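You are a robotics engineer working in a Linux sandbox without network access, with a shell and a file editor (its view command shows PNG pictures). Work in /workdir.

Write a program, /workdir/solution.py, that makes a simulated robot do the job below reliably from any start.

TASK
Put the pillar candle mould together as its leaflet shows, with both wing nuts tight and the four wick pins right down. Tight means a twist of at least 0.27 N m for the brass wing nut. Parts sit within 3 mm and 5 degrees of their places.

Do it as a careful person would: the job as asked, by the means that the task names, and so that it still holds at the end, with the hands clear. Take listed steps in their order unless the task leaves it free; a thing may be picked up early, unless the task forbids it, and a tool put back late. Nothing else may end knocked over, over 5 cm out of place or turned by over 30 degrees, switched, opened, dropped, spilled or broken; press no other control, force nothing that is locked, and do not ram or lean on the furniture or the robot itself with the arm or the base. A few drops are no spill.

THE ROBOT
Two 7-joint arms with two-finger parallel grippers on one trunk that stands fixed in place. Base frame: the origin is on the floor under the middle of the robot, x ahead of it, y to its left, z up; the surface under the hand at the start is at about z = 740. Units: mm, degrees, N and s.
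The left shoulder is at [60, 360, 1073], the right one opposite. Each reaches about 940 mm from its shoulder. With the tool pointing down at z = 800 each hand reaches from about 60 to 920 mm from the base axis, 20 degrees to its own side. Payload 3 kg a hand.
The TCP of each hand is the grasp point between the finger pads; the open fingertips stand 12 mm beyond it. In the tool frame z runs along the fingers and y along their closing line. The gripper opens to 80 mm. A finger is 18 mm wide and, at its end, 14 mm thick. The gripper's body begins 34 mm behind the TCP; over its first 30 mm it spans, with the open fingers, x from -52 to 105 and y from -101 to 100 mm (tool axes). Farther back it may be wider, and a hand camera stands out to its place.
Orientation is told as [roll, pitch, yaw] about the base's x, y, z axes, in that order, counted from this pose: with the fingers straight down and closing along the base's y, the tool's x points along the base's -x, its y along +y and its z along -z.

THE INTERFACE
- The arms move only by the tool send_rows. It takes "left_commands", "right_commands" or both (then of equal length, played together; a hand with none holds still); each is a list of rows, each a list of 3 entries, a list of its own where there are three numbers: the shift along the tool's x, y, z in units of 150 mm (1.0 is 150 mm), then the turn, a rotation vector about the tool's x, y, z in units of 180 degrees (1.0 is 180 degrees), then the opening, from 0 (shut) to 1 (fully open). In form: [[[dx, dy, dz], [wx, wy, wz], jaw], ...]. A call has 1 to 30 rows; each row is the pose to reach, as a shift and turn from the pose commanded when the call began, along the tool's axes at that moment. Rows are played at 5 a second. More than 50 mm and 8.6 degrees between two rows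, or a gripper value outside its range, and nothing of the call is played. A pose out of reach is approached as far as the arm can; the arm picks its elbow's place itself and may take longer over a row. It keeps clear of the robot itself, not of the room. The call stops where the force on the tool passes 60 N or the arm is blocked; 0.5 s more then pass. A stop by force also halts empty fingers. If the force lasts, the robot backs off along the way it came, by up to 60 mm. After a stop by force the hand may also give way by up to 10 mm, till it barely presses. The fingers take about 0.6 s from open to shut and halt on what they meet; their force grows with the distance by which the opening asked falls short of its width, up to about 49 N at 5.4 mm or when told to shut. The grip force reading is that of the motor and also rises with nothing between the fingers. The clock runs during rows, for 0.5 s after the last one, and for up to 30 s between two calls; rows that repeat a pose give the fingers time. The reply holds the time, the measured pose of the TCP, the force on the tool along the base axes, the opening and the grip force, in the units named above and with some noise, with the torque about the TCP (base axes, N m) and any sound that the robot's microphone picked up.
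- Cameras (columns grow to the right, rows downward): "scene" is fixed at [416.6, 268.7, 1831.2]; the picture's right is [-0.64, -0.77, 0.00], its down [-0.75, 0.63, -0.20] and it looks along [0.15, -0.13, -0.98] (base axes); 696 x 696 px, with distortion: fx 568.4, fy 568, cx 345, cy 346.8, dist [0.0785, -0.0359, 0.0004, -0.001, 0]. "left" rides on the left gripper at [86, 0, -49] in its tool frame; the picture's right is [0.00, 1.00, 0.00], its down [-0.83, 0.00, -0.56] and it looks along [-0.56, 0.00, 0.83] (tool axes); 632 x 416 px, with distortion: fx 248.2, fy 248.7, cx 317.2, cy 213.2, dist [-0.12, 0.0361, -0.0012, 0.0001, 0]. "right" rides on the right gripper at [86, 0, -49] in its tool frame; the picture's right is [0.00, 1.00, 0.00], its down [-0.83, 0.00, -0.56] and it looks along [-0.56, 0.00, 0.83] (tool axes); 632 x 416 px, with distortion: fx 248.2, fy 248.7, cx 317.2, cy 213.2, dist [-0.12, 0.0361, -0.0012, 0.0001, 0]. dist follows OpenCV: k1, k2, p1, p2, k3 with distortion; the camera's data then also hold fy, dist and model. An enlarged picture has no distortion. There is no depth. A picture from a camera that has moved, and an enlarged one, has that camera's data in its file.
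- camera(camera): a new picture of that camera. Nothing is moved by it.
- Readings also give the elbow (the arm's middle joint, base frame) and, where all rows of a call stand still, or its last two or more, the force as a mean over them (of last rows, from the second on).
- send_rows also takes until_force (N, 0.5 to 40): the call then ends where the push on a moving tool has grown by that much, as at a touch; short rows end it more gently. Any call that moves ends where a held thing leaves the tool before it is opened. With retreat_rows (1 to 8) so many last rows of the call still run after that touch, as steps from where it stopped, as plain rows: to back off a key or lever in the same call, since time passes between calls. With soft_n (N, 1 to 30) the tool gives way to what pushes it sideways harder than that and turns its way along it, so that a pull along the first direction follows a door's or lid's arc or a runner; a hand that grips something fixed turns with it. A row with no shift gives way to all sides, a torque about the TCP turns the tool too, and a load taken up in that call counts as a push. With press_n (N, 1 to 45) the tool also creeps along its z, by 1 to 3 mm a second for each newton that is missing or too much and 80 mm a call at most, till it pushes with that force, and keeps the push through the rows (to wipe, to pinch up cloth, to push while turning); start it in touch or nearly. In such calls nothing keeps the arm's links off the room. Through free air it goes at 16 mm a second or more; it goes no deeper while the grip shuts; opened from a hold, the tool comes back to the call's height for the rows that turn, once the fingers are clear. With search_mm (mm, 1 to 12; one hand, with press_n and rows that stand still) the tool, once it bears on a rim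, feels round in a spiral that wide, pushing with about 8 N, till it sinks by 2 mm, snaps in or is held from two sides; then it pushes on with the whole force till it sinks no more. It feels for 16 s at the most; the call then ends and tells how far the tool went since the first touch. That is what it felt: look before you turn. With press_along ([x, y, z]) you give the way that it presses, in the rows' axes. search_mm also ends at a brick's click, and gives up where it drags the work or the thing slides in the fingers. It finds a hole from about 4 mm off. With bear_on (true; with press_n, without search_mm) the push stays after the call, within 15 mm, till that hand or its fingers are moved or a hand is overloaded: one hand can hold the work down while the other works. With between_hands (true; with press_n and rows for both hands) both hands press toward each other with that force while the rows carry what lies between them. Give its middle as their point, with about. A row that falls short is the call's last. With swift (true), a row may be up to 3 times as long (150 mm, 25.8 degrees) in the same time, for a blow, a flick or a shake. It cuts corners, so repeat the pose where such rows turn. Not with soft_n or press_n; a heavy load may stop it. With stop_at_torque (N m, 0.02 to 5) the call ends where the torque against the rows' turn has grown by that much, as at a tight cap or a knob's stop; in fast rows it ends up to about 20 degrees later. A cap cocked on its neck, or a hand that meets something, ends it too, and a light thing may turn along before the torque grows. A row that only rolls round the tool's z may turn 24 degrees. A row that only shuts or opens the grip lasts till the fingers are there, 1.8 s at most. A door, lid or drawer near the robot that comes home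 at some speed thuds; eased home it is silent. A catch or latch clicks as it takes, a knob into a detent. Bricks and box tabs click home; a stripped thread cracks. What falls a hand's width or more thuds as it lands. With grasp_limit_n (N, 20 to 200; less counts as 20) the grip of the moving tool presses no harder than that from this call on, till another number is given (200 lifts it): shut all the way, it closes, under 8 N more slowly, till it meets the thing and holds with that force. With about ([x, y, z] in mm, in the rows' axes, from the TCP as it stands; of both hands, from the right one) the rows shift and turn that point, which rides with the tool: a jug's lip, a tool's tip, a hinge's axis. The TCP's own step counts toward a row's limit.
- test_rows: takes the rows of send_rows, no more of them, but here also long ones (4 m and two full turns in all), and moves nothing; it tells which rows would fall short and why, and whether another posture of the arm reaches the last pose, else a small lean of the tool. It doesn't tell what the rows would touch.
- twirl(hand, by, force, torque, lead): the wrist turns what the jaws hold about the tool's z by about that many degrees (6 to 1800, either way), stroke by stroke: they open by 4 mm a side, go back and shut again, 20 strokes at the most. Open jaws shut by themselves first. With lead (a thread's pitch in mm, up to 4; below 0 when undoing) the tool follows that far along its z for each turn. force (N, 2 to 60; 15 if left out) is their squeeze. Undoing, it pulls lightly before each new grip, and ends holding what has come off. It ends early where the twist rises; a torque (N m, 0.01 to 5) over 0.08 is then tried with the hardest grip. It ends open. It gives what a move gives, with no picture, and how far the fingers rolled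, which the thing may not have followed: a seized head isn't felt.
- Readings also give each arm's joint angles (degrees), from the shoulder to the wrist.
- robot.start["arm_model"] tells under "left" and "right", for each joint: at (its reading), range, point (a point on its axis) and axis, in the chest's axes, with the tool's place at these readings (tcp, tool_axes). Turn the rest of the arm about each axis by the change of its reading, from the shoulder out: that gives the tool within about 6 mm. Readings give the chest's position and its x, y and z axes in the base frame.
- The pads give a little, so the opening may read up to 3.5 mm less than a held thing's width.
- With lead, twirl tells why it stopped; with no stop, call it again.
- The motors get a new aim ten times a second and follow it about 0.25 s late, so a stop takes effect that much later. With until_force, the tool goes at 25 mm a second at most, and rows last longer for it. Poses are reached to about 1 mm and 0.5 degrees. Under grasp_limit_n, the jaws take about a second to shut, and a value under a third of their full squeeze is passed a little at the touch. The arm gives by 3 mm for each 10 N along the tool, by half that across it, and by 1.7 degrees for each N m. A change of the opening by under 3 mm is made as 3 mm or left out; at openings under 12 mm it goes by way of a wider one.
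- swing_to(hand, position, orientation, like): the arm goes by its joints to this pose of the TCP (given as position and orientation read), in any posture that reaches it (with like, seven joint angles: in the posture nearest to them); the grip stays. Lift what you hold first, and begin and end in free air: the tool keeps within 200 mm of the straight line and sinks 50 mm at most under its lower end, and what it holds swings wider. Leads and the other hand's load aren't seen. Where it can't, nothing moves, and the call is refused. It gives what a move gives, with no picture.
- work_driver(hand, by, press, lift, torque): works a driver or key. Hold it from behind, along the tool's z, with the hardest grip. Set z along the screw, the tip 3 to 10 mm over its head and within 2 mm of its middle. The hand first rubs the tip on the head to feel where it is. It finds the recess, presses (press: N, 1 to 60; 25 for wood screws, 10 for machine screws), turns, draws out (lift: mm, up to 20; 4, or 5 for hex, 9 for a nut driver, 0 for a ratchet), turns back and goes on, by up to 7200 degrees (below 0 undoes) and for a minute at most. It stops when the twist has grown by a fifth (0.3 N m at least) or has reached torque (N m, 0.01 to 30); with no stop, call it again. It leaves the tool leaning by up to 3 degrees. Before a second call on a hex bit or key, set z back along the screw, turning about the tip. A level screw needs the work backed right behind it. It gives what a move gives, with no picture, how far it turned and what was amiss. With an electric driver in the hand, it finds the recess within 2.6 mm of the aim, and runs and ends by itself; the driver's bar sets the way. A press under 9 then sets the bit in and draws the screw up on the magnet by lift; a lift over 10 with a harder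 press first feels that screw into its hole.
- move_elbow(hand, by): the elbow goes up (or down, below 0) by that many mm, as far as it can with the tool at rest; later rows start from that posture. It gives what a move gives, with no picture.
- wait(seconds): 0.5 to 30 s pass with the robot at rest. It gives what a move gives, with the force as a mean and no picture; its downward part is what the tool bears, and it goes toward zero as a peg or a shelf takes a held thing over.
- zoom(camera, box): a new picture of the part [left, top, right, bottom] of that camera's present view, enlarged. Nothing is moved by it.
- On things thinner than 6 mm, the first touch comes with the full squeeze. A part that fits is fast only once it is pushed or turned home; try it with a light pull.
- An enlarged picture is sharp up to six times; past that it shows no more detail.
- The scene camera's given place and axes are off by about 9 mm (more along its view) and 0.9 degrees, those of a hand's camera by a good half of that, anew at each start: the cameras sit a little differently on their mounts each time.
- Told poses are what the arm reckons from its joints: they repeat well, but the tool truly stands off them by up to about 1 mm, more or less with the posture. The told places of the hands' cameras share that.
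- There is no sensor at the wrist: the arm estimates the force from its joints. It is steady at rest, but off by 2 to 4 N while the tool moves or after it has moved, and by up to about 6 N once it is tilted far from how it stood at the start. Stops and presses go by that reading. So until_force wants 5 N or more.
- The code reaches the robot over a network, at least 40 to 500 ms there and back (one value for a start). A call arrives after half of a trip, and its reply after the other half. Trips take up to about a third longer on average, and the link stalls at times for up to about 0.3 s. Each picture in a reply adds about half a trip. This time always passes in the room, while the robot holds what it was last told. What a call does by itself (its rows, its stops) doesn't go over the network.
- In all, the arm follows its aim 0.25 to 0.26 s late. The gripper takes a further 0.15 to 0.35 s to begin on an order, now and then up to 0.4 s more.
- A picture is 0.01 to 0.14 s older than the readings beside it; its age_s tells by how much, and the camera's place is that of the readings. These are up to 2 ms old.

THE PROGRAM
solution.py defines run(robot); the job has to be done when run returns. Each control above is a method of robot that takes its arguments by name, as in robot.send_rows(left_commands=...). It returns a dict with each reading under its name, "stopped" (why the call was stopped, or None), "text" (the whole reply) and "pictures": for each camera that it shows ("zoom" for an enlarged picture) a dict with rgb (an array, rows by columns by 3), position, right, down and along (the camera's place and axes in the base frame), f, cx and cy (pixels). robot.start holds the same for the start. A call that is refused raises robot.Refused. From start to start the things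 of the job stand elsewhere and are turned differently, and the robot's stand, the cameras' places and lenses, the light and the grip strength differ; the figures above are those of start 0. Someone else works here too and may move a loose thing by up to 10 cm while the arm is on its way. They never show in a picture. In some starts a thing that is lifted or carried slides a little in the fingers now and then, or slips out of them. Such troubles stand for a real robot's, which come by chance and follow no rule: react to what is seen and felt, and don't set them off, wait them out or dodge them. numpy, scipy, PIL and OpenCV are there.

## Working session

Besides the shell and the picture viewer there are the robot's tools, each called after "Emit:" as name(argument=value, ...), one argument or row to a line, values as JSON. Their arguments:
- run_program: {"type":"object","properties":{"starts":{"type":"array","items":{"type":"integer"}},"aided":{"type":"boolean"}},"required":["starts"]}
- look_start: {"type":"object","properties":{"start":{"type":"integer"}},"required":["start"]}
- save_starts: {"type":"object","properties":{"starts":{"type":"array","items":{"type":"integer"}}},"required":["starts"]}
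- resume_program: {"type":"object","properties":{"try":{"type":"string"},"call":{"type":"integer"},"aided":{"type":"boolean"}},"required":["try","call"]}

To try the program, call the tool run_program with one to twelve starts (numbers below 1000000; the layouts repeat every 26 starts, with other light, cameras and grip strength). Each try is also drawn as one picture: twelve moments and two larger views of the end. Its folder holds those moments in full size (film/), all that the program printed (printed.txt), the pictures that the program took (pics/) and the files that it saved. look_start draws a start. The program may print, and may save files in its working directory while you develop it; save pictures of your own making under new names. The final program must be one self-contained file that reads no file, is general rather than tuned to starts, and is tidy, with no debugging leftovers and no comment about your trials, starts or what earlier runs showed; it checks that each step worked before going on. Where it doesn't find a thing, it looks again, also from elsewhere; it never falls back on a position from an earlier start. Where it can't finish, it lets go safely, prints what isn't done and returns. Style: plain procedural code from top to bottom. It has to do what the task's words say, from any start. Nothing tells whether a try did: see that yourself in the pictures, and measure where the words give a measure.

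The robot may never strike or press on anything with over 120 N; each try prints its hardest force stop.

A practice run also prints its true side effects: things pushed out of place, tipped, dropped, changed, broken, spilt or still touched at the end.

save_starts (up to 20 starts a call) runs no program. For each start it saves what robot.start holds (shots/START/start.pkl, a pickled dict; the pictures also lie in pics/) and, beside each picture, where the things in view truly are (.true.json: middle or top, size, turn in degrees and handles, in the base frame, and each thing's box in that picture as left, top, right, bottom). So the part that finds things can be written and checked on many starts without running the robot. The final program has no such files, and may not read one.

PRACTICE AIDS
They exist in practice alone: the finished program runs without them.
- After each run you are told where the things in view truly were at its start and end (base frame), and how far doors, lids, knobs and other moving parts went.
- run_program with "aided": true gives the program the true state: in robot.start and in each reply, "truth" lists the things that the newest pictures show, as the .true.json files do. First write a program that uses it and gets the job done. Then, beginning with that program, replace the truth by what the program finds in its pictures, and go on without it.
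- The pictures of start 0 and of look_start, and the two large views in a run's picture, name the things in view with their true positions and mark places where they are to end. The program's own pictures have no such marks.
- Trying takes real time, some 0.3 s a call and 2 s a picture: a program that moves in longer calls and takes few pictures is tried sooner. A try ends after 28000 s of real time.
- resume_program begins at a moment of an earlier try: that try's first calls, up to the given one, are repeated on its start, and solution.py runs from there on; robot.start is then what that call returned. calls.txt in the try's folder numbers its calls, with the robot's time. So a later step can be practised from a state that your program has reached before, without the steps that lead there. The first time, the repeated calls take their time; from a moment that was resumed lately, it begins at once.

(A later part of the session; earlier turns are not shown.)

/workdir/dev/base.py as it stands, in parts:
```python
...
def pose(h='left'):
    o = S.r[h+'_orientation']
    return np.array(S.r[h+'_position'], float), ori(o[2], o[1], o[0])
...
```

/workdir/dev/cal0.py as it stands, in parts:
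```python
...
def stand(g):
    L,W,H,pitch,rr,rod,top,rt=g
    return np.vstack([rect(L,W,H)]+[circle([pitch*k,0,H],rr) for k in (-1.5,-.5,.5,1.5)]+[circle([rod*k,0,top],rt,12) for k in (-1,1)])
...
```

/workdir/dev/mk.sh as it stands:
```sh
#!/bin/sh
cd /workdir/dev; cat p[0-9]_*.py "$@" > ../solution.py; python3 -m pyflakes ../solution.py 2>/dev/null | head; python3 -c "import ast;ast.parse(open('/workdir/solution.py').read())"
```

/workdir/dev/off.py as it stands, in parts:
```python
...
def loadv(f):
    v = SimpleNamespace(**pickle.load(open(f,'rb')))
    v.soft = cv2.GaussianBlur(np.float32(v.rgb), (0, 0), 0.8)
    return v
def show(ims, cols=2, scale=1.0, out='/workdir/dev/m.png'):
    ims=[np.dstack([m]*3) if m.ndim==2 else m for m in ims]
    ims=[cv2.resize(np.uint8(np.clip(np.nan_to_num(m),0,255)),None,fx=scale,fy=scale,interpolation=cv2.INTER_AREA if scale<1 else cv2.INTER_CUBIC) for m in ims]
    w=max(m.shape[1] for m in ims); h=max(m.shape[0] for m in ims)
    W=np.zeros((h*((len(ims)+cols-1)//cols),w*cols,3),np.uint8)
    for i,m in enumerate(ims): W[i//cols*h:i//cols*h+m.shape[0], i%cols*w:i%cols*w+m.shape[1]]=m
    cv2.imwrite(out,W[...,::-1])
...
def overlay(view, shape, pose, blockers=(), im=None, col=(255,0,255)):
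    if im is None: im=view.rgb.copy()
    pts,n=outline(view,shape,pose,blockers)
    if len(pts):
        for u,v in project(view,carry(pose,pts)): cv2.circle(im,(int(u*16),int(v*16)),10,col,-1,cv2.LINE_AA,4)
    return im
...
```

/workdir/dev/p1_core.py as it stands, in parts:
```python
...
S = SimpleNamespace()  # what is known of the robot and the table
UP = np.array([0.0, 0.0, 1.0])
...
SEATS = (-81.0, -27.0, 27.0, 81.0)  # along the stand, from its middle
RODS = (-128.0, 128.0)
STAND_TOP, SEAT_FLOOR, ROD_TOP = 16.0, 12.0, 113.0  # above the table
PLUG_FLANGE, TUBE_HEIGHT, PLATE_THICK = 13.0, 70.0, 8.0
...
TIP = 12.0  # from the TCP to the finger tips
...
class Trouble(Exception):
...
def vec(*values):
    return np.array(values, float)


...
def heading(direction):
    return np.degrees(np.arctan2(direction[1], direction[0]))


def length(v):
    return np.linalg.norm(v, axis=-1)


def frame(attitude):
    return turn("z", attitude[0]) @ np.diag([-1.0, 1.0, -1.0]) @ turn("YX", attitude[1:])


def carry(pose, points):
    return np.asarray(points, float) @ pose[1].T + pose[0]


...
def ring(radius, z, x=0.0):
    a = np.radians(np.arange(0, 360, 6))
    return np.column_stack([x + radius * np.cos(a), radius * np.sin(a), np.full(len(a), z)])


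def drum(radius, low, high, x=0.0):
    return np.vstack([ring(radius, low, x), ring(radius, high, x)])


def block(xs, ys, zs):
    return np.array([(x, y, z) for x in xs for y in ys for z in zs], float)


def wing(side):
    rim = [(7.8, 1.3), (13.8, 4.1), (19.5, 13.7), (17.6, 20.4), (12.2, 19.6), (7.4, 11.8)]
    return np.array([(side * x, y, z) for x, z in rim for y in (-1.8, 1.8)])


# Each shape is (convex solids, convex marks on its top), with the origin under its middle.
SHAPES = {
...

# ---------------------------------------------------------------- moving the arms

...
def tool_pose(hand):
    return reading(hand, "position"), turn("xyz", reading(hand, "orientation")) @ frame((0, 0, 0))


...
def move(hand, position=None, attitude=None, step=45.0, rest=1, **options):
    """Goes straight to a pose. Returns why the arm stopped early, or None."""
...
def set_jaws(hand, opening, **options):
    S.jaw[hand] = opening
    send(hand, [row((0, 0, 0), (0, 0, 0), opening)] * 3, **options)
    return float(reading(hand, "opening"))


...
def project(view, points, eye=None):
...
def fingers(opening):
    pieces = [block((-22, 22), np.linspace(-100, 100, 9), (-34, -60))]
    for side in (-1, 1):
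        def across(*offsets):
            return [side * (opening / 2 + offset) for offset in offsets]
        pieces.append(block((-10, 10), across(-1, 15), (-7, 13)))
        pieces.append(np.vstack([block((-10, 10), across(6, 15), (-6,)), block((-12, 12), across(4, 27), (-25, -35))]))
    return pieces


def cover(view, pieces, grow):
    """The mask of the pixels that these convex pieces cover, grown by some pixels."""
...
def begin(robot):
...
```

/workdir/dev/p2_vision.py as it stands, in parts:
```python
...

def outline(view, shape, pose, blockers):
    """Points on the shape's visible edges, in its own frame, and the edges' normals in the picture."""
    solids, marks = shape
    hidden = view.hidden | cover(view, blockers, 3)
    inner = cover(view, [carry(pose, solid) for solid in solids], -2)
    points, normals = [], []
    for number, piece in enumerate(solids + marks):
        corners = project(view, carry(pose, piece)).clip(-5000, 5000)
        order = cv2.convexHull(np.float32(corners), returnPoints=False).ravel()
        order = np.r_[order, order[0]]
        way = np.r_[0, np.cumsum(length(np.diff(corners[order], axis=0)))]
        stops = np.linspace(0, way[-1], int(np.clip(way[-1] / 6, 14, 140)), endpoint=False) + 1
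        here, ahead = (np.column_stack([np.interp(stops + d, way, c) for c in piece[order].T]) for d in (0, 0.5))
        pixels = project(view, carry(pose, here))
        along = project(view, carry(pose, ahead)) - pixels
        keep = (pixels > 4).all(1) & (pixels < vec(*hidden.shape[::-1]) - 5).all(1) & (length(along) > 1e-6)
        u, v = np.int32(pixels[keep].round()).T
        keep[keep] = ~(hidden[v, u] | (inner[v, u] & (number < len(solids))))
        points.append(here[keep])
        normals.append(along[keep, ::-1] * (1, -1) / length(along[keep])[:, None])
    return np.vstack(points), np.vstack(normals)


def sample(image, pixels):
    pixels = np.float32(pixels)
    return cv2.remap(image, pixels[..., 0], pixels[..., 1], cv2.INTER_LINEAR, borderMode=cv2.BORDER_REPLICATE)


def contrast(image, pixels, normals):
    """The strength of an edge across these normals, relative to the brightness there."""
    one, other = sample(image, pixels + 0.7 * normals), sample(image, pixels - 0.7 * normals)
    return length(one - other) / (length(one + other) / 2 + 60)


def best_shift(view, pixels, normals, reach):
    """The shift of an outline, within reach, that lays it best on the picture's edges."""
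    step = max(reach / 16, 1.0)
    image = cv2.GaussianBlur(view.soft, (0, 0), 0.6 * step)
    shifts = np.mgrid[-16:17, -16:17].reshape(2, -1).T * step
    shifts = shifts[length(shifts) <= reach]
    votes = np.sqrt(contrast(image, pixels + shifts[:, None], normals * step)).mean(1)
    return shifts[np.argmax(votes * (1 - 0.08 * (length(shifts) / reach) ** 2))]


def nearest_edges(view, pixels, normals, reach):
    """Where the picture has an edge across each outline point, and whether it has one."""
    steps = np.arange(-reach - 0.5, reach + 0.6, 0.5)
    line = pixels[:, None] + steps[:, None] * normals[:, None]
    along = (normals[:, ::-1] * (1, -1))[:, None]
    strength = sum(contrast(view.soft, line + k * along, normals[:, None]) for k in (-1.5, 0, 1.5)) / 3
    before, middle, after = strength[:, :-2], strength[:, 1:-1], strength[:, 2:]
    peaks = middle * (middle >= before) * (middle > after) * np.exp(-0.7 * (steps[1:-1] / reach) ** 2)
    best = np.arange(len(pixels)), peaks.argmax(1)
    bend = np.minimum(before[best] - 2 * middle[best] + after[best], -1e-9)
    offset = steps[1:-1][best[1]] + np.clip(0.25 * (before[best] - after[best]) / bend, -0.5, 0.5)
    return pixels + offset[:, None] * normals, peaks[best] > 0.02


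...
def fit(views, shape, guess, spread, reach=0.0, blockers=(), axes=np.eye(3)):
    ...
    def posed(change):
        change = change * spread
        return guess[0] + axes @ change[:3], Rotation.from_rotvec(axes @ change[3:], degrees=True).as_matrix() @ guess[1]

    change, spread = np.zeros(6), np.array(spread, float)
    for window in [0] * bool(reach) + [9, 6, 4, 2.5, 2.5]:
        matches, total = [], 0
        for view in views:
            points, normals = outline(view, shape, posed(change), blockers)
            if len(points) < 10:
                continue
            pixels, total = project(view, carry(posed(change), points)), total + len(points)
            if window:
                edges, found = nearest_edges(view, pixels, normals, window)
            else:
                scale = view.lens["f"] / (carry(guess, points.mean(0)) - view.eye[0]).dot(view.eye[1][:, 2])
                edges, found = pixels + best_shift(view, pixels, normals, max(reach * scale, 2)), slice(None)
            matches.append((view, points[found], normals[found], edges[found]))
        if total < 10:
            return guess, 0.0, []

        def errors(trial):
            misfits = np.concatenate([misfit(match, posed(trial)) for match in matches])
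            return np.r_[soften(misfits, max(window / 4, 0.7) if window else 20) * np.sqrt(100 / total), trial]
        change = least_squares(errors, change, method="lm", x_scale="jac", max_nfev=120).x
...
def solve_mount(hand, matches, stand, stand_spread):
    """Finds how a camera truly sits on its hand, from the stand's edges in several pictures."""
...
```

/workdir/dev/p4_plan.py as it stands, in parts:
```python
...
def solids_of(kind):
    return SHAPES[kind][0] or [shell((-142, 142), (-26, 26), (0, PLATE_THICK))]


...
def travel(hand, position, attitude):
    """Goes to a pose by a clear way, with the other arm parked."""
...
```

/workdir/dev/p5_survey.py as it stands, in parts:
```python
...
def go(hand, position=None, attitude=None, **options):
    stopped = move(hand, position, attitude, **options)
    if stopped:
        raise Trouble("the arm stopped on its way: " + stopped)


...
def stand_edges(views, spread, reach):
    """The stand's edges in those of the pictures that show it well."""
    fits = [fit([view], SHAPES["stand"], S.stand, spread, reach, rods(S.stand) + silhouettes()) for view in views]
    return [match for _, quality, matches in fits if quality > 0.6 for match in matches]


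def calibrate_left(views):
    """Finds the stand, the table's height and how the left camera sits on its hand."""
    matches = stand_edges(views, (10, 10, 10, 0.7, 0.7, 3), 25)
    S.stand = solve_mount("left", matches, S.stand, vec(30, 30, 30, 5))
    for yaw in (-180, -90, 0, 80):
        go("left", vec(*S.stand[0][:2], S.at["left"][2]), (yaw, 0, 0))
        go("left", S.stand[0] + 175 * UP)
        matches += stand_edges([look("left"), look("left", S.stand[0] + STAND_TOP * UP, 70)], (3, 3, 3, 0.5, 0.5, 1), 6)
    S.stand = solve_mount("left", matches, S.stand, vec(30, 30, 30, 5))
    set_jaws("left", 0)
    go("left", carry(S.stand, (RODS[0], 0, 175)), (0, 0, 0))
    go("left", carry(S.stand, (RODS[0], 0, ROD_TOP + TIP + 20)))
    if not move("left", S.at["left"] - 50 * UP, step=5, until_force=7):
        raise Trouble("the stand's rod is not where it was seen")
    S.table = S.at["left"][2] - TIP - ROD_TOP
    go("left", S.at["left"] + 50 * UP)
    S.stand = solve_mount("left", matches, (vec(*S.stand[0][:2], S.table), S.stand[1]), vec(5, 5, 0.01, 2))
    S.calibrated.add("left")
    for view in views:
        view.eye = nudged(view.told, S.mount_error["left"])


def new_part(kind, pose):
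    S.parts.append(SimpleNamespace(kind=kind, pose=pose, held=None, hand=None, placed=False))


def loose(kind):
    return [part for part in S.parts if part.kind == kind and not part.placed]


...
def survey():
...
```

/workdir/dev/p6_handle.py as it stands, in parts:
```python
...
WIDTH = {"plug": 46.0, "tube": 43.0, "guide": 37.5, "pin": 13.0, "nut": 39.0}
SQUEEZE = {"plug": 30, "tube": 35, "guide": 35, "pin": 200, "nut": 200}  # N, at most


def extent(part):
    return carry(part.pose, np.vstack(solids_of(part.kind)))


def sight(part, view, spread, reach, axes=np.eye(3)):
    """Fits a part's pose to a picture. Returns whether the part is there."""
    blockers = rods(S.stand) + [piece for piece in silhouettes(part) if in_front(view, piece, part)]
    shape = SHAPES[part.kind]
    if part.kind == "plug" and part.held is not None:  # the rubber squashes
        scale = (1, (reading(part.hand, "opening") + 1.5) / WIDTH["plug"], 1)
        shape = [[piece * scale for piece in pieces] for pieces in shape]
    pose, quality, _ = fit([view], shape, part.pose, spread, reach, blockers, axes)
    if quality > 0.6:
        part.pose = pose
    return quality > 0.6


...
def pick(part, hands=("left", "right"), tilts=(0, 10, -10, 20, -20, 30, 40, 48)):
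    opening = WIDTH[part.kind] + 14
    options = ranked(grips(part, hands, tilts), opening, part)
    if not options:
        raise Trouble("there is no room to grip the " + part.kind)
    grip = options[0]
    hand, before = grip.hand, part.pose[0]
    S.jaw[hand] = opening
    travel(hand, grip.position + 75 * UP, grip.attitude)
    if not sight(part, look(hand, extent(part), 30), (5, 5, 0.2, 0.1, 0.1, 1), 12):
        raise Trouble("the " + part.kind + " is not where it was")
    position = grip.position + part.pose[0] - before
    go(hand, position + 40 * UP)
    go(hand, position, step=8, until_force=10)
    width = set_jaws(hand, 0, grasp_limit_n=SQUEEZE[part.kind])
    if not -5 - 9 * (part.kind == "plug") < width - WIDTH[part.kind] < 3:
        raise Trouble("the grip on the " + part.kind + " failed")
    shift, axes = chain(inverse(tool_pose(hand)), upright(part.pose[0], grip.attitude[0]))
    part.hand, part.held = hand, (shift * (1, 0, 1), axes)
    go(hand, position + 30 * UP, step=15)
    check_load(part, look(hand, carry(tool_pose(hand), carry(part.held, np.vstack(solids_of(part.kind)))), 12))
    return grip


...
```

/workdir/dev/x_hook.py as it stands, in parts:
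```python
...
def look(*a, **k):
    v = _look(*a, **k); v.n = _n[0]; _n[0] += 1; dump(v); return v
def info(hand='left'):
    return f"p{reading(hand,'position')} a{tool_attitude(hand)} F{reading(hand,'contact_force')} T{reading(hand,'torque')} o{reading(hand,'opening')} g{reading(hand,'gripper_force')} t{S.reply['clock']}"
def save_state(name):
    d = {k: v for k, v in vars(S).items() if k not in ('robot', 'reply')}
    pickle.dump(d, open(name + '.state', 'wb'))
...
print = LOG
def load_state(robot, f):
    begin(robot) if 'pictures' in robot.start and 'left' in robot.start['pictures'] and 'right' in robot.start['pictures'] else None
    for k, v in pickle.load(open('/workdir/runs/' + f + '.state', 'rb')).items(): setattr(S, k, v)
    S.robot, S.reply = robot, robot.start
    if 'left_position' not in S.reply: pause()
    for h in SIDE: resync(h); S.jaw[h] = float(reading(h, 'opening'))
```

View /workdir/dev/m.png

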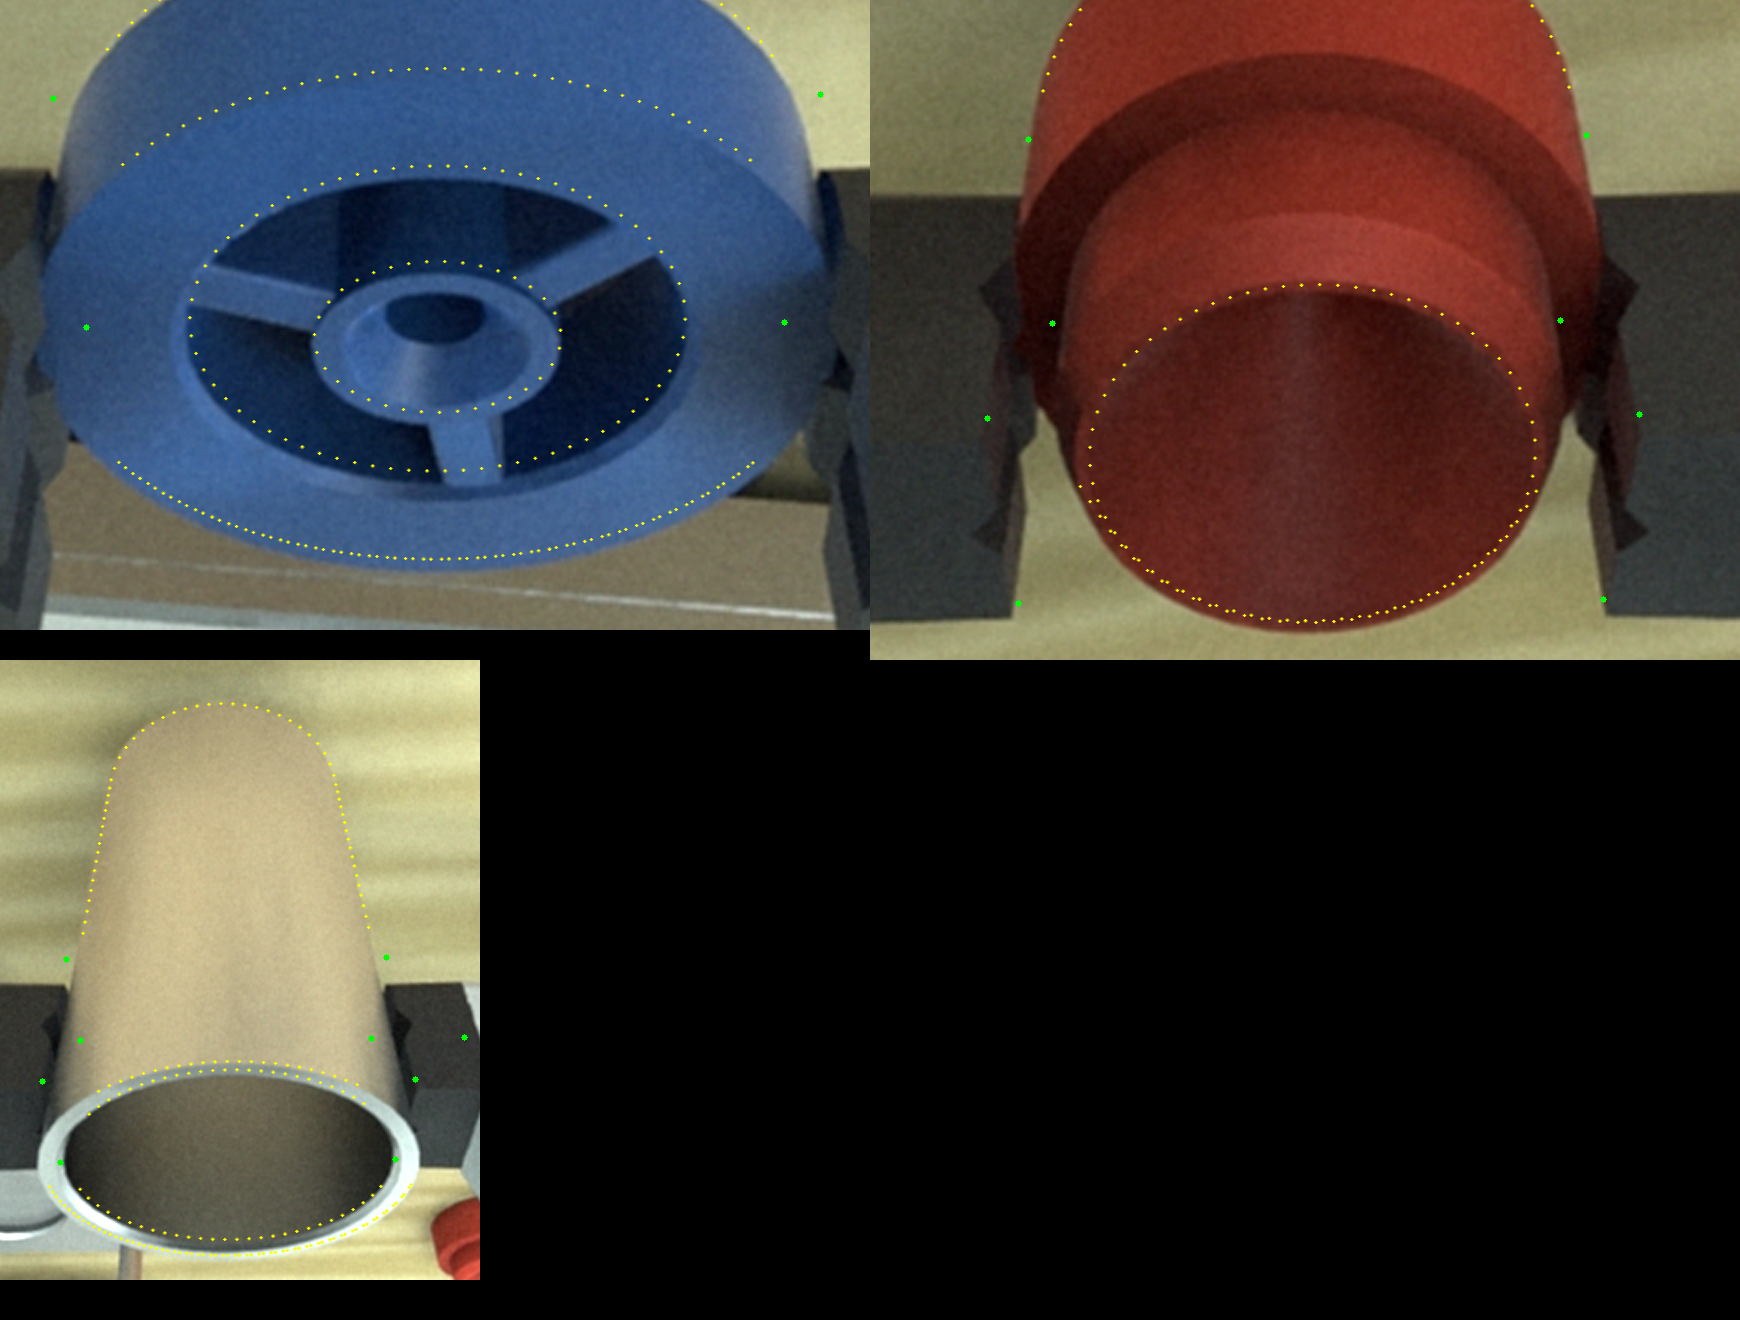

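```bash
cd /workdir/dev; cat > x_run.py <<'E'


def run(robot):
    load_state(robot, '010_start0/survey')
    move('left', vec(480, 60, 900), (0, 0, 0))
    for o in (80, 30, 0):
        set_jaws('left', o); look('left', carry(tool_pose('left'), block((-9, 9), (o / 2, o / 2 + 8), (-6, 12))), 6)
    set_jaws('left', 40)
    move('left', vec(480, 0, 950), (0, 0, 0))
    move('right', vec(480, -330, 1000), (90, -60, 0))
    for o in (40,):
        for k, (p, a) in enumerate((((480, -230, 930), (-90, -55, 0)), ((560, -230, 930), (-70, -55, 0)))):
            print(move('right', vec(*p) , (-a[0], -a[1], 0)), info('right'))
            look('right', carry(tool_pose('left'), block((-9, 9), (-35, 35), (-6, 12))), 6)
E
./mk.sh x_hook.py x_run.py; python3 - <<'E'
exec(open('/workdir/dev/p1_core.py').read())
for a in ((90,55,0),(-90,55,0),(90,-55,0),(90,-30,0),(90,-56,0)):
    A=frame(a); print(a,A[:,2].round(2),(A@[-.56,0,.83]).round(2),(A@[86,0,-49]).round())
E
```

```text
(90, 55, 0) [-0.   -0.82 -0.57] [-0.   -0.36 -0.93] [-0. -9. 99.]
(-90, 55, 0) [-0.    0.82 -0.57] [-0.    0.36 -0.93] [-0.  9. 99.]
(90, -55, 0) [ 0.    0.82 -0.57] [ 0.    1.   -0.02] [ -0. -89. -42.]
(90, -30, 0) [ 0.    0.5  -0.87] [ 0.    0.9  -0.44] [ -0. -99.  -1.]
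(90, -56, 0) [ 0.    0.83 -0.56] [0. 1. 0.] [ -0. -89. -44.]
```

```bash
cd /workdir/dev; cat > x_run.py <<'E'


def run(robot):
    load_state(robot, '010_start0/survey')
    move('left', vec(480, 60, 1000), (0, 0, 0))
    for o in (80, 30, 0):
        set_jaws('left', o); look('left', carry(tool_pose('left'), block((-9, 9), (o / 2, o / 2 + 8), (-6, 12))), 6)
    set_jaws('left', 80)
    move('left', vec(500, -30, 1000), (35, 0, 0))
    S.jaw['right'] = 80
    print(move('right', vec(500, -330, 1030), (90, -50, 0)), info('right'))
    print(move('right', vec(500, -215, 1030), (90, -50, 0)), info('right'))
    look('right'); look('right', carry(tool_pose('left'), block((-9, 9), (40, 48), (-10, 14))), 6)
    move('left', vec(500, -30, 1000), (90, 0, 0))
    look('right', carry(tool_pose('left'), block((-9, 9), (40, 48), (-10, 14))), 6)
E
./mk.sh x_hook.py x_run.py
```

```text
(no output)
```

Emit:
resume_program(
  try="010_start0",
  call=33,
)

```text
start 0: the program ran to its end; ended at 71 s after 15 calls; force stops 0; side effects: none; picture: runs/019_start0/film.png
truly, at the start (base frame, mm): mould stand middle [670.0, 136.0, 796.0], turned -99.0 degrees; red tip plug middle [702.0, 510.0, 751.0], turned -131.0 degrees; mould tube middle [612.0, 506.0, 775.0], turned 60.0 degrees; blue pin guide middle [836.0, -110.0, 747.0], turned 60.0 degrees; wick pin middle [545.0, -138.0, 803.0], turned -65.0 degrees; red tip plug middle [764.0, 389.0, 751.0], turned 11.0 degrees; mould tube middle [509.0, 323.0, 775.0], turned 128.0 degrees; blue pin guide middle [551.0, 118.0, 747.0], turned 159.0 degrees; wick pin middle [583.0, -120.0, 803.0], turned -65.0 degrees; red tip plug middle [680.0, 358.0, 751.0], turned 70.0 degrees; mould tube middle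 [398.0, 386.0, 775.0], turned -179.0 degrees; blue pin guide middle [461.0, 66.0, 747.0], turned -54.0 degrees; wick pin middle [623.0, -100.0, 803.0], turned -65.0 degrees; red tip plug middle [842.0, 418.0, 751.0], turned -108.0 degrees; mould tube middle [907.0, 491.0, 775.0], turned 88.0 degrees; blue pin guide middle [586.0, 221.0, 747.0], turned 168.0 degrees
truly, at the end (base frame, mm): mould stand middle [670.0, 136.0, 796.0], turned -99.0 degrees; red tip plug middle [702.0, 510.0, 751.0], turned -131.0 degrees; mould tube middle [612.0, 506.0, 775.0], turned 60.0 degrees; blue pin guide middle [836.0, -110.0, 747.0], turned 60.0 degrees; wick pin middle [545.0, -138.0, 803.0], turned -65.0 degrees; red tip plug middle [764.0, 389.0, 751.0], turned 11.0 degrees; mould tube middle [509.0, 323.0, 775.0], turned 128.0 degrees; blue pin guide middle [551.0, 118.0, 747.0], turned 159.0 degrees; wick pin middle [583.0, -120.0, 803.0], turned -65.0 degrees; red tip plug middle [680.0, 358.0, 751.0], turned 70.0 degrees; mould tube middle [398.0, 386.0, 775.0], turned -179.0 degrees; blue pin guide middle [461.0, 66.0, 747.0], turned -54.0 degrees; wick pin middle [623.0, -100.0, 803.0], turned -65.0 degrees; red tip plug middle [842.0, 418.0, 751.0], turned -108.0 degrees; mould tube middle [907.0, 491.0, 775.0], turned 88.0 degrees; blue pin guide middle [586.0, 221.0, 747.0], turned 168.0 degrees
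```

```bash
cd /workdir/dev; cat > t6.py <<'E'
exec(open('off.py').read())
d=sorted(glob.glob('/workdir/runs/0*/'))[-1]
show([np.uint8((loadv(d+f'v{n:03d}.pkl').rgb/255.)**0.6*255) for n in range(6)],3,1)
E
python3 t6.py
```

```text
(no output)
```

View /workdir/dev/m.png

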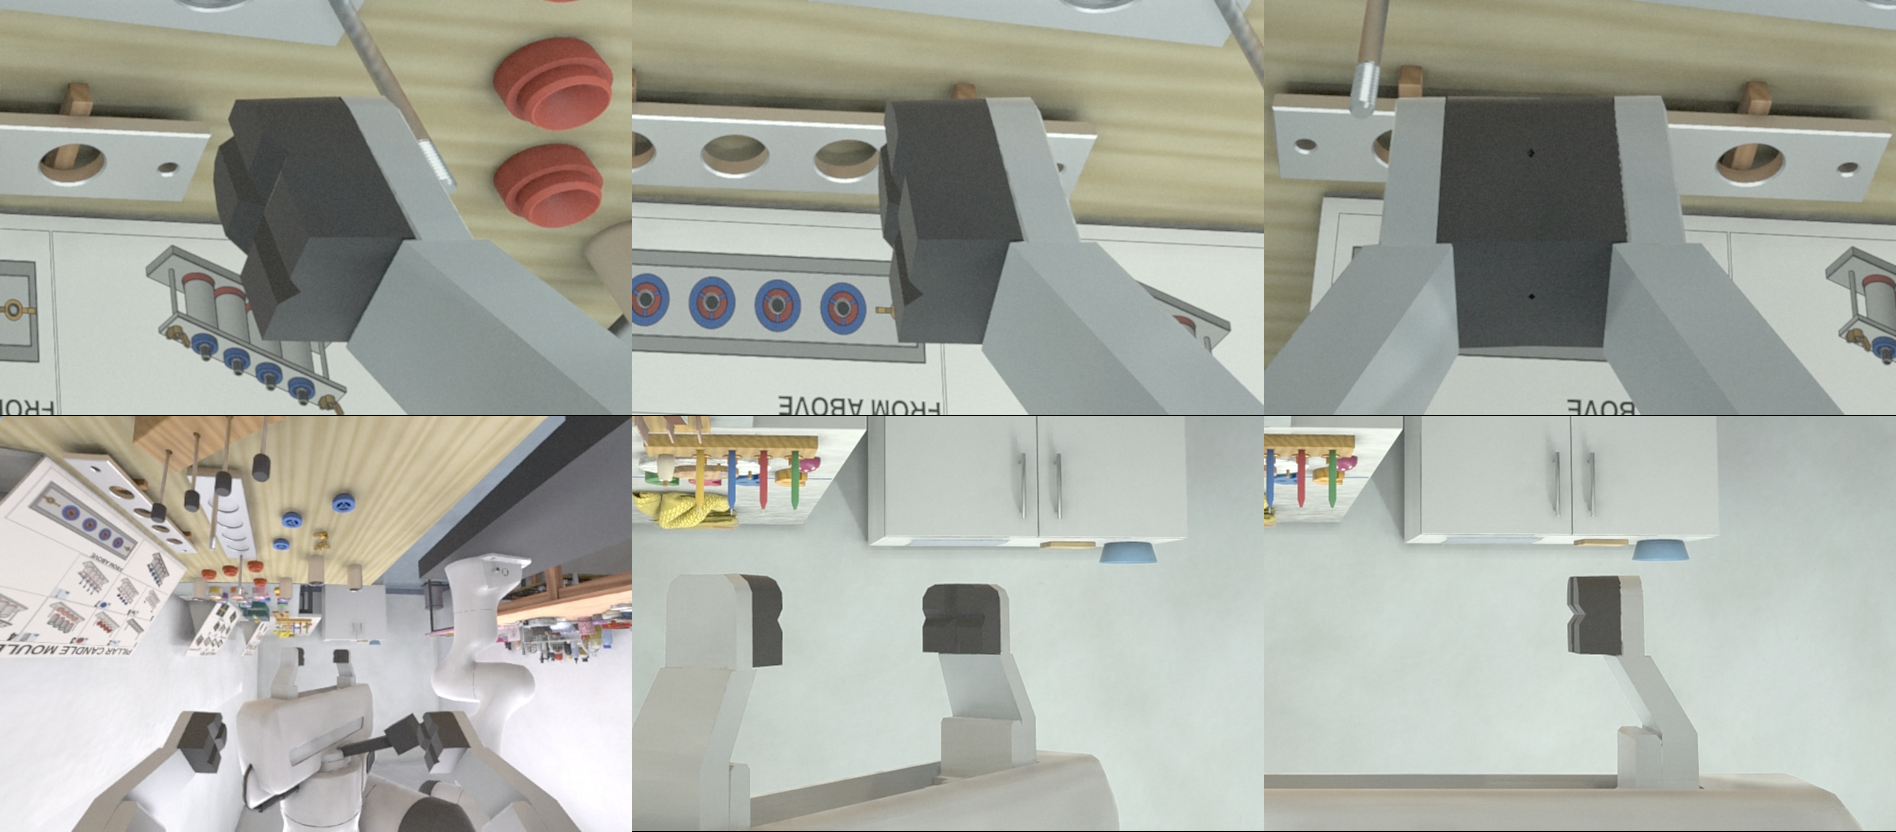

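```bash
cd /workdir/dev; python3 - <<'E'
s=open('p1_core.py').read()
a=s.index('# Each shape is'); b=s.index('# ---------------------------------------------------------------- moving')
s=s[:a]+'''def shape_of(solids, marks=(), shades=None):
    """Convex solids, convex marks on their top, and whether each mark is lighter (1) or darker (-1) inside."""
    return SimpleNamespace(solids=list(solids), marks=list(marks), shades=list(shades or [0] * len(marks)))


SHAPES = {  # each has its origin under its middle
    "plug": shape_of([drum(23, 1, 13), np.vstack([drum(18.7, 13, 19.5), ring(16.4, 22)])], [ring(16.2, 22)]),
    "tube": shape_of([drum(21.8, 0, 70)], [ring(21.8, 70), ring(19.1, 69.2)], [1, -1]),
    "guide": shape_of([drum(19, 6, 15), drum(14.5, 1, 6)], [ring(19, 15), ring(11.9, 14.4), ring(5.9, 15)]),
    "pin": shape_of([drum(6.4, 100.6, 116), drum(1.8, 3, 100)]),
    "nut": shape_of([drum(7.9, 0, 11), wing(1), wing(-1)]),
    "plate": shape_of([], [block((-142, 142), (-26, 26), (PLATE_THICK,))]
                      + [ring(15.5, PLATE_THICK, x) for x in SEATS]),
    "stand": shape_of([], [block((-147.8, 147.8), (-36.8, 36.8), (STAND_TOP,))]
                      + [ring(3, ROD_TOP, x) for x in RODS] + [ring(24.5, STAND_TOP, x) for x in SEATS]),
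}


'''+s[b:]
s=s.replace("""    pieces = [block((-22, 22), np.linspace(-100, 100, 9), (-34, -60))]""","""    pieces = [block((-22, 22), np.linspace(-100, 100, 9), (-36, -60))]""")
s=s.replace("pieces.append(block((-10, 10), across(-1, 15), (-7, 13)))","pieces.append(np.vstack([block((-9, 9), across(0, 14), (-6, 9)), block((-6, 6), across(0, 14), (TIP,))]))")
s=s.replace("block((-10, 10), across(6, 15), (-6,)), block((-12, 12), across(4, 27), (-25, -35))","block((-9, 9), across(7, 14), (-6,)), block((-11, 11), across(8, 26), (-25, -35))")
open('p1_core.py','w').write(s)

s=open('p2_vision.py').read()
a=s.index('def outline'); b=s.index('def sample')
s=s[:a]+'''def outline(view, shape, pose, blockers):
    """Points on the shape's visible edges, in its own frame, their outward normals in the picture and shades."""
    hidden = view.hidden | cover(view, blockers, 3)
    inner = cover(view, [carry(pose, solid) for solid in shape.solids], -2)
    inner |= cover(view, [carry(pose, mark) for mark in shape.marks], 1)
    points, normals, shades = [], [], []
    for piece, shade in zip(shape.solids + shape.marks, [None] * len(shape.solids) + shape.shades):
        corners = project(view, carry(pose, piece)).clip(-5000, 5000)
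        order = cv2.convexHull(np.float32(corners), returnPoints=False).ravel()
        order = np.r_[order, order[0]]
        way = np.r_[0, np.cumsum(length(np.diff(corners[order], axis=0)))]
        stops = np.linspace(0, way[-1], int(np.clip(way[-1] / 6, 14, 140)), endpoint=False) + 1
        here, ahead = (np.column_stack([np.interp(stops + d, way, c) for c in piece[order].T]) for d in (0, 0.5))
        pixels = project(view, carry(pose, here))
        along = project(view, carry(pose, ahead)) - pixels
        keep = (pixels > 4).all(1) & (pixels < vec(*hidden.shape[::-1]) - 5).all(1) & (length(along) > 1e-6)
        u, v = np.int32(pixels[keep].round()).T
        keep[keep] = ~(hidden[v, u] | (inner[v, u] & (shade is None)))
        points.append(here[keep])
        normals.append(along[keep, ::-1] * (1, -1) / length(along[keep])[:, None])
        shades.append(np.full(keep.sum(), shade or 0))
    return np.vstack(points), np.vstack(normals), np.concatenate(shades)


'''+s[b:]
s=s.replace('''def contrast(image, pixels, normals):
    """The strength of an edge across these normals, relative to the brightness there."""
    one, other = sample(image, pixels + 0.7 * normals), sample(image, pixels - 0.7 * normals)
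    return length(one - other) / (length(one + other) / 2 + 60)
''','''def contrast(image, pixels, normals, shades):
    """The strength of an edge across these normals, relative to the brightness there."""
    outside, inside = sample(image, pixels + 0.7 * normals), sample(image, pixels - 0.7 * normals)
    step = inside - outside
    return length(step) / (length(inside + outside) / 2 + 60) * (step[..., 2] * shades >= 0)
''')
s=s.replace("def best_shift(view, pixels, normals, reach)","def best_shift(view, pixels, normals, shades, reach)").replace("normals * step)).mean(1)","normals * step, shades)).mean(1)")
s=s.replace("def nearest_edges(view, pixels, normals, reach)","def nearest_edges(view, pixels, normals, shades, reach)").replace("line + k * along, normals[:, None])","line + k * along, normals[:, None], shades[:, None])")
s=s.replace("points, normals = outline(view","points, normals, shades = outline(view").replace("nearest_edges(view, pixels, normals, window)","nearest_edges(view, pixels, normals, shades, window)").replace("best_shift(view, pixels, normals, max(","best_shift(view, pixels, normals, shades, max(")
open('p2_vision.py','w').write(s)

s=open('p4_plan.py').read().replace("SHAPES[kind][0] or","SHAPES[kind].solids or"); open('p4_plan.py','w').write(s)
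s=open('p6_handle.py').read()
s=s.replace("shape = [[piece * scale for piece in pieces] for pieces in shape]","shape = shape_of([solid * scale for solid in shape.solids], [mark * scale for mark in shape.marks])")
s=s.replace('''SQUEEZE = {"plug": 30, "tube": 35, "guide": 35, "pin": 200, "nut": 200}  # N, at most\n''','').replace("set_jaws(hand, 0, grasp_limit_n=SQUEEZE[part.kind])","set_jaws(hand, 0)").replace("-5 - 9 * (part","-5 - 13 * (part")
open('p6_handle.py','w').write(s)
s=open('off.py').read().replace("pts,n=outline(view,shape,pose,blockers)","pts,n,_=outline(view,shape,pose,blockers)"); open('off.py','w').write(s)

s=open('p5_survey.py').read()
s=s.replace('''    S.stand = solve_mount("left", matches, (vec(*S.stand[0][:2], S.table), S.stand[1]), vec(5, 5, 0.01, 2))
''','''    S.stand = solve_mount("left", matches, (vec(*S.stand[0][:2], S.table), S.stand[1]), vec(5, 5, 0.01, 2))
    S.jaw["left"] = 80
    for yaw in heading(S.stand[1][:, 0]) + vec(-90, 90):
        go("left", S.stand[0] + 160 * UP, (yaw, 0, 0))
        go("left", S.stand[0] + 50 * UP)
        matches += stand_edges([look("left"), look("left", S.stand[0] + STAND_TOP * UP, 45)], (1, 1, 1, 0.2, 0.2, 0.5), 3)
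        go("left", S.stand[0] + 160 * UP)
    S.stand = solve_mount("left", matches, S.stand, vec(5, 5, 0.01, 2))
''')
open('p5_survey.py','w').write(s)
E
cat > x_run.py <<'E'


def run(robot):
    begin(robot)
    survey()
    print(f"{S.table} {S.stand[0]} {S.mount_error}")
    save_state('survey'); print('n', _n)
    for kind, P, h in (('plug', (680, 358), 150), ('guide', (461, 66), 70), ('tube', (398, 386), 130), ('pin', (583, -120), 165), ('nut', (495, 186), 70)):
        part = min(loose(kind), key=lambda p: length(p.pose[0][:2] - P))
        for yaw in (-180, -90, 0, 60):
            travel('left', vec(*part.pose[0][:2], S.table + h), (yaw, 0, 0))
            v = look('left', extent(part), 8); print(kind, v.n)
    part = loose('plate')[0]
    for x, yaw, t in ((0, 0, 0), (-100, 0, 0), (100, 0, 0), (0, -90, 10), (0, 70, 10)):
        P = carry(part.pose, (x, 0, 0)); travel('left', P + (-20, 0, 160), (yaw, t, 0)); v = look('left', P[None], 60); print('plate', v.n)
E
./mk.sh x_hook.py x_run.py
```

```text
(no output)
```

Emit:
run_program(
  starts=[0],
)

```text
start 0: the program ran to its end; ended at 228 s after 136 calls; force stops 0; side effects: none; picture: runs/020_start0/film.png
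truly, at the start (base frame, mm): mould stand middle [670.0, 136.0, 796.0], turned -99.0 degrees; red tip plug middle [702.0, 510.0, 751.0], turned -131.0 degrees; mould tube middle [612.0, 506.0, 775.0], turned 60.0 degrees; blue pin guide middle [836.0, -110.0, 747.0], turned 60.0 degrees; wick pin middle [545.0, -138.0, 803.0], turned -65.0 degrees; red tip plug middle [764.0, 389.0, 751.0], turned 11.0 degrees; mould tube middle [509.0, 323.0, 775.0], turned 128.0 degrees; blue pin guide middle [551.0, 118.0, 747.0], turned 159.0 degrees; wick pin middle [583.0, -120.0, 803.0], turned -65.0 degrees; red tip plug middle [680.0, 358.0, 751.0], turned 70.0 degrees; mould tube middle [398.0, 386.0, 775.0], turned -179.0 degrees; blue pin guide middle [461.0, 66.0, 747.0], turned -54.0 degrees; wick pin middle [623.0, -100.0, 803.0], turned -65.0 degrees; red tip plug middle [842.0, 418.0, 751.0], turned -108.0 degrees; mould tube middle [907.0, 491.0, 775.0], turned 88.0 degrees; blue pin guide middle [586.0, 221.0, 747.0], turned 168.0 degrees
truly, at the end (base frame, mm): mould stand middle [670.0, 136.0, 796.0], turned -99.0 degrees; red tip plug middle [702.0, 510.0, 751.0], turned -131.0 degrees; mould tube middle [612.0, 506.0, 775.0], turned 60.0 degrees; blue pin guide middle [836.0, -110.0, 747.0], turned 60.0 degrees; wick pin middle [545.0, -138.0, 803.0], turned -65.0 degrees; red tip plug middle [764.0, 389.0, 751.0], turned 11.0 degrees; mould tube middle [509.0, 323.0, 775.0], turned 128.0 degrees; blue pin guide middle [551.0, 118.0, 747.0], turned 159.0 degrees; wick pin middle [583.0, -120.0, 803.0], turned -65.0 degrees; red tip plug middle [680.0, 358.0, 751.0], turned 70.0 degrees; mould tube middle [398.0, 386.0, 775.0], turned -179.0 degrees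; blue pin guide middle [461.0, 66.0, 747.0], turned -54.0 degrees; wick pin middle [623.0, -100.0, 803.0], turned -65.0 degrees; red tip plug middle [842.0, 418.0, 751.0], turned -108.0 degrees; mould tube middle [907.0, 491.0, 775.0], turned 88.0 degrees; blue pin guide middle [586.0, 221.0, 747.0], turned 168.0 degrees
```

```bash
cd /workdir/runs/; grep -v '^    l\|^  fit' $(ls -d 0*/ | tail -1)log.txt | cut -c1-250 | tr '\n' ';'; cd ../dev;  cat > t6.py <<'E'
exec(open('off.py').read())
d=sorted(glob.glob('/workdir/runs/0*/'))[-1]
show([np.uint8((loadv(d+f'v{n:03d}.pkl').rgb/255.)**0.8*255) for n in (13,14,16,17,21,25,29,33,38)],3,1)
E
python3 t6.py
```

```text
    r 8r e[-0.3  0.1  0.1] p[ 379.7 -519.9 1100.1] a[ 0.   0.  -0.1] F[-0.6  0.9 -1.5] T[-0.23  0.1   0.07] o79.9 g0.1 t2.3  ;739.9 [670.06 136.88 739.9 ] {'left': array([-0.97, -1.42, -8.31, -0.03,  0.05,  0.39]), 'right': array([0., 0., 0., 0., 0., 0.])};n [17];plug 17;plug 18;plug 19;plug 20;guide 21;guide 22;guide 23;guide 24;tube 25;tube 26;tube 27;tube 28;pin 29;pin 30;pin 31;pin 32;nut 33;nut 34;nut 35;nut 36;plate 37;plate 38;plate 39;plate 40;plate 41;
```

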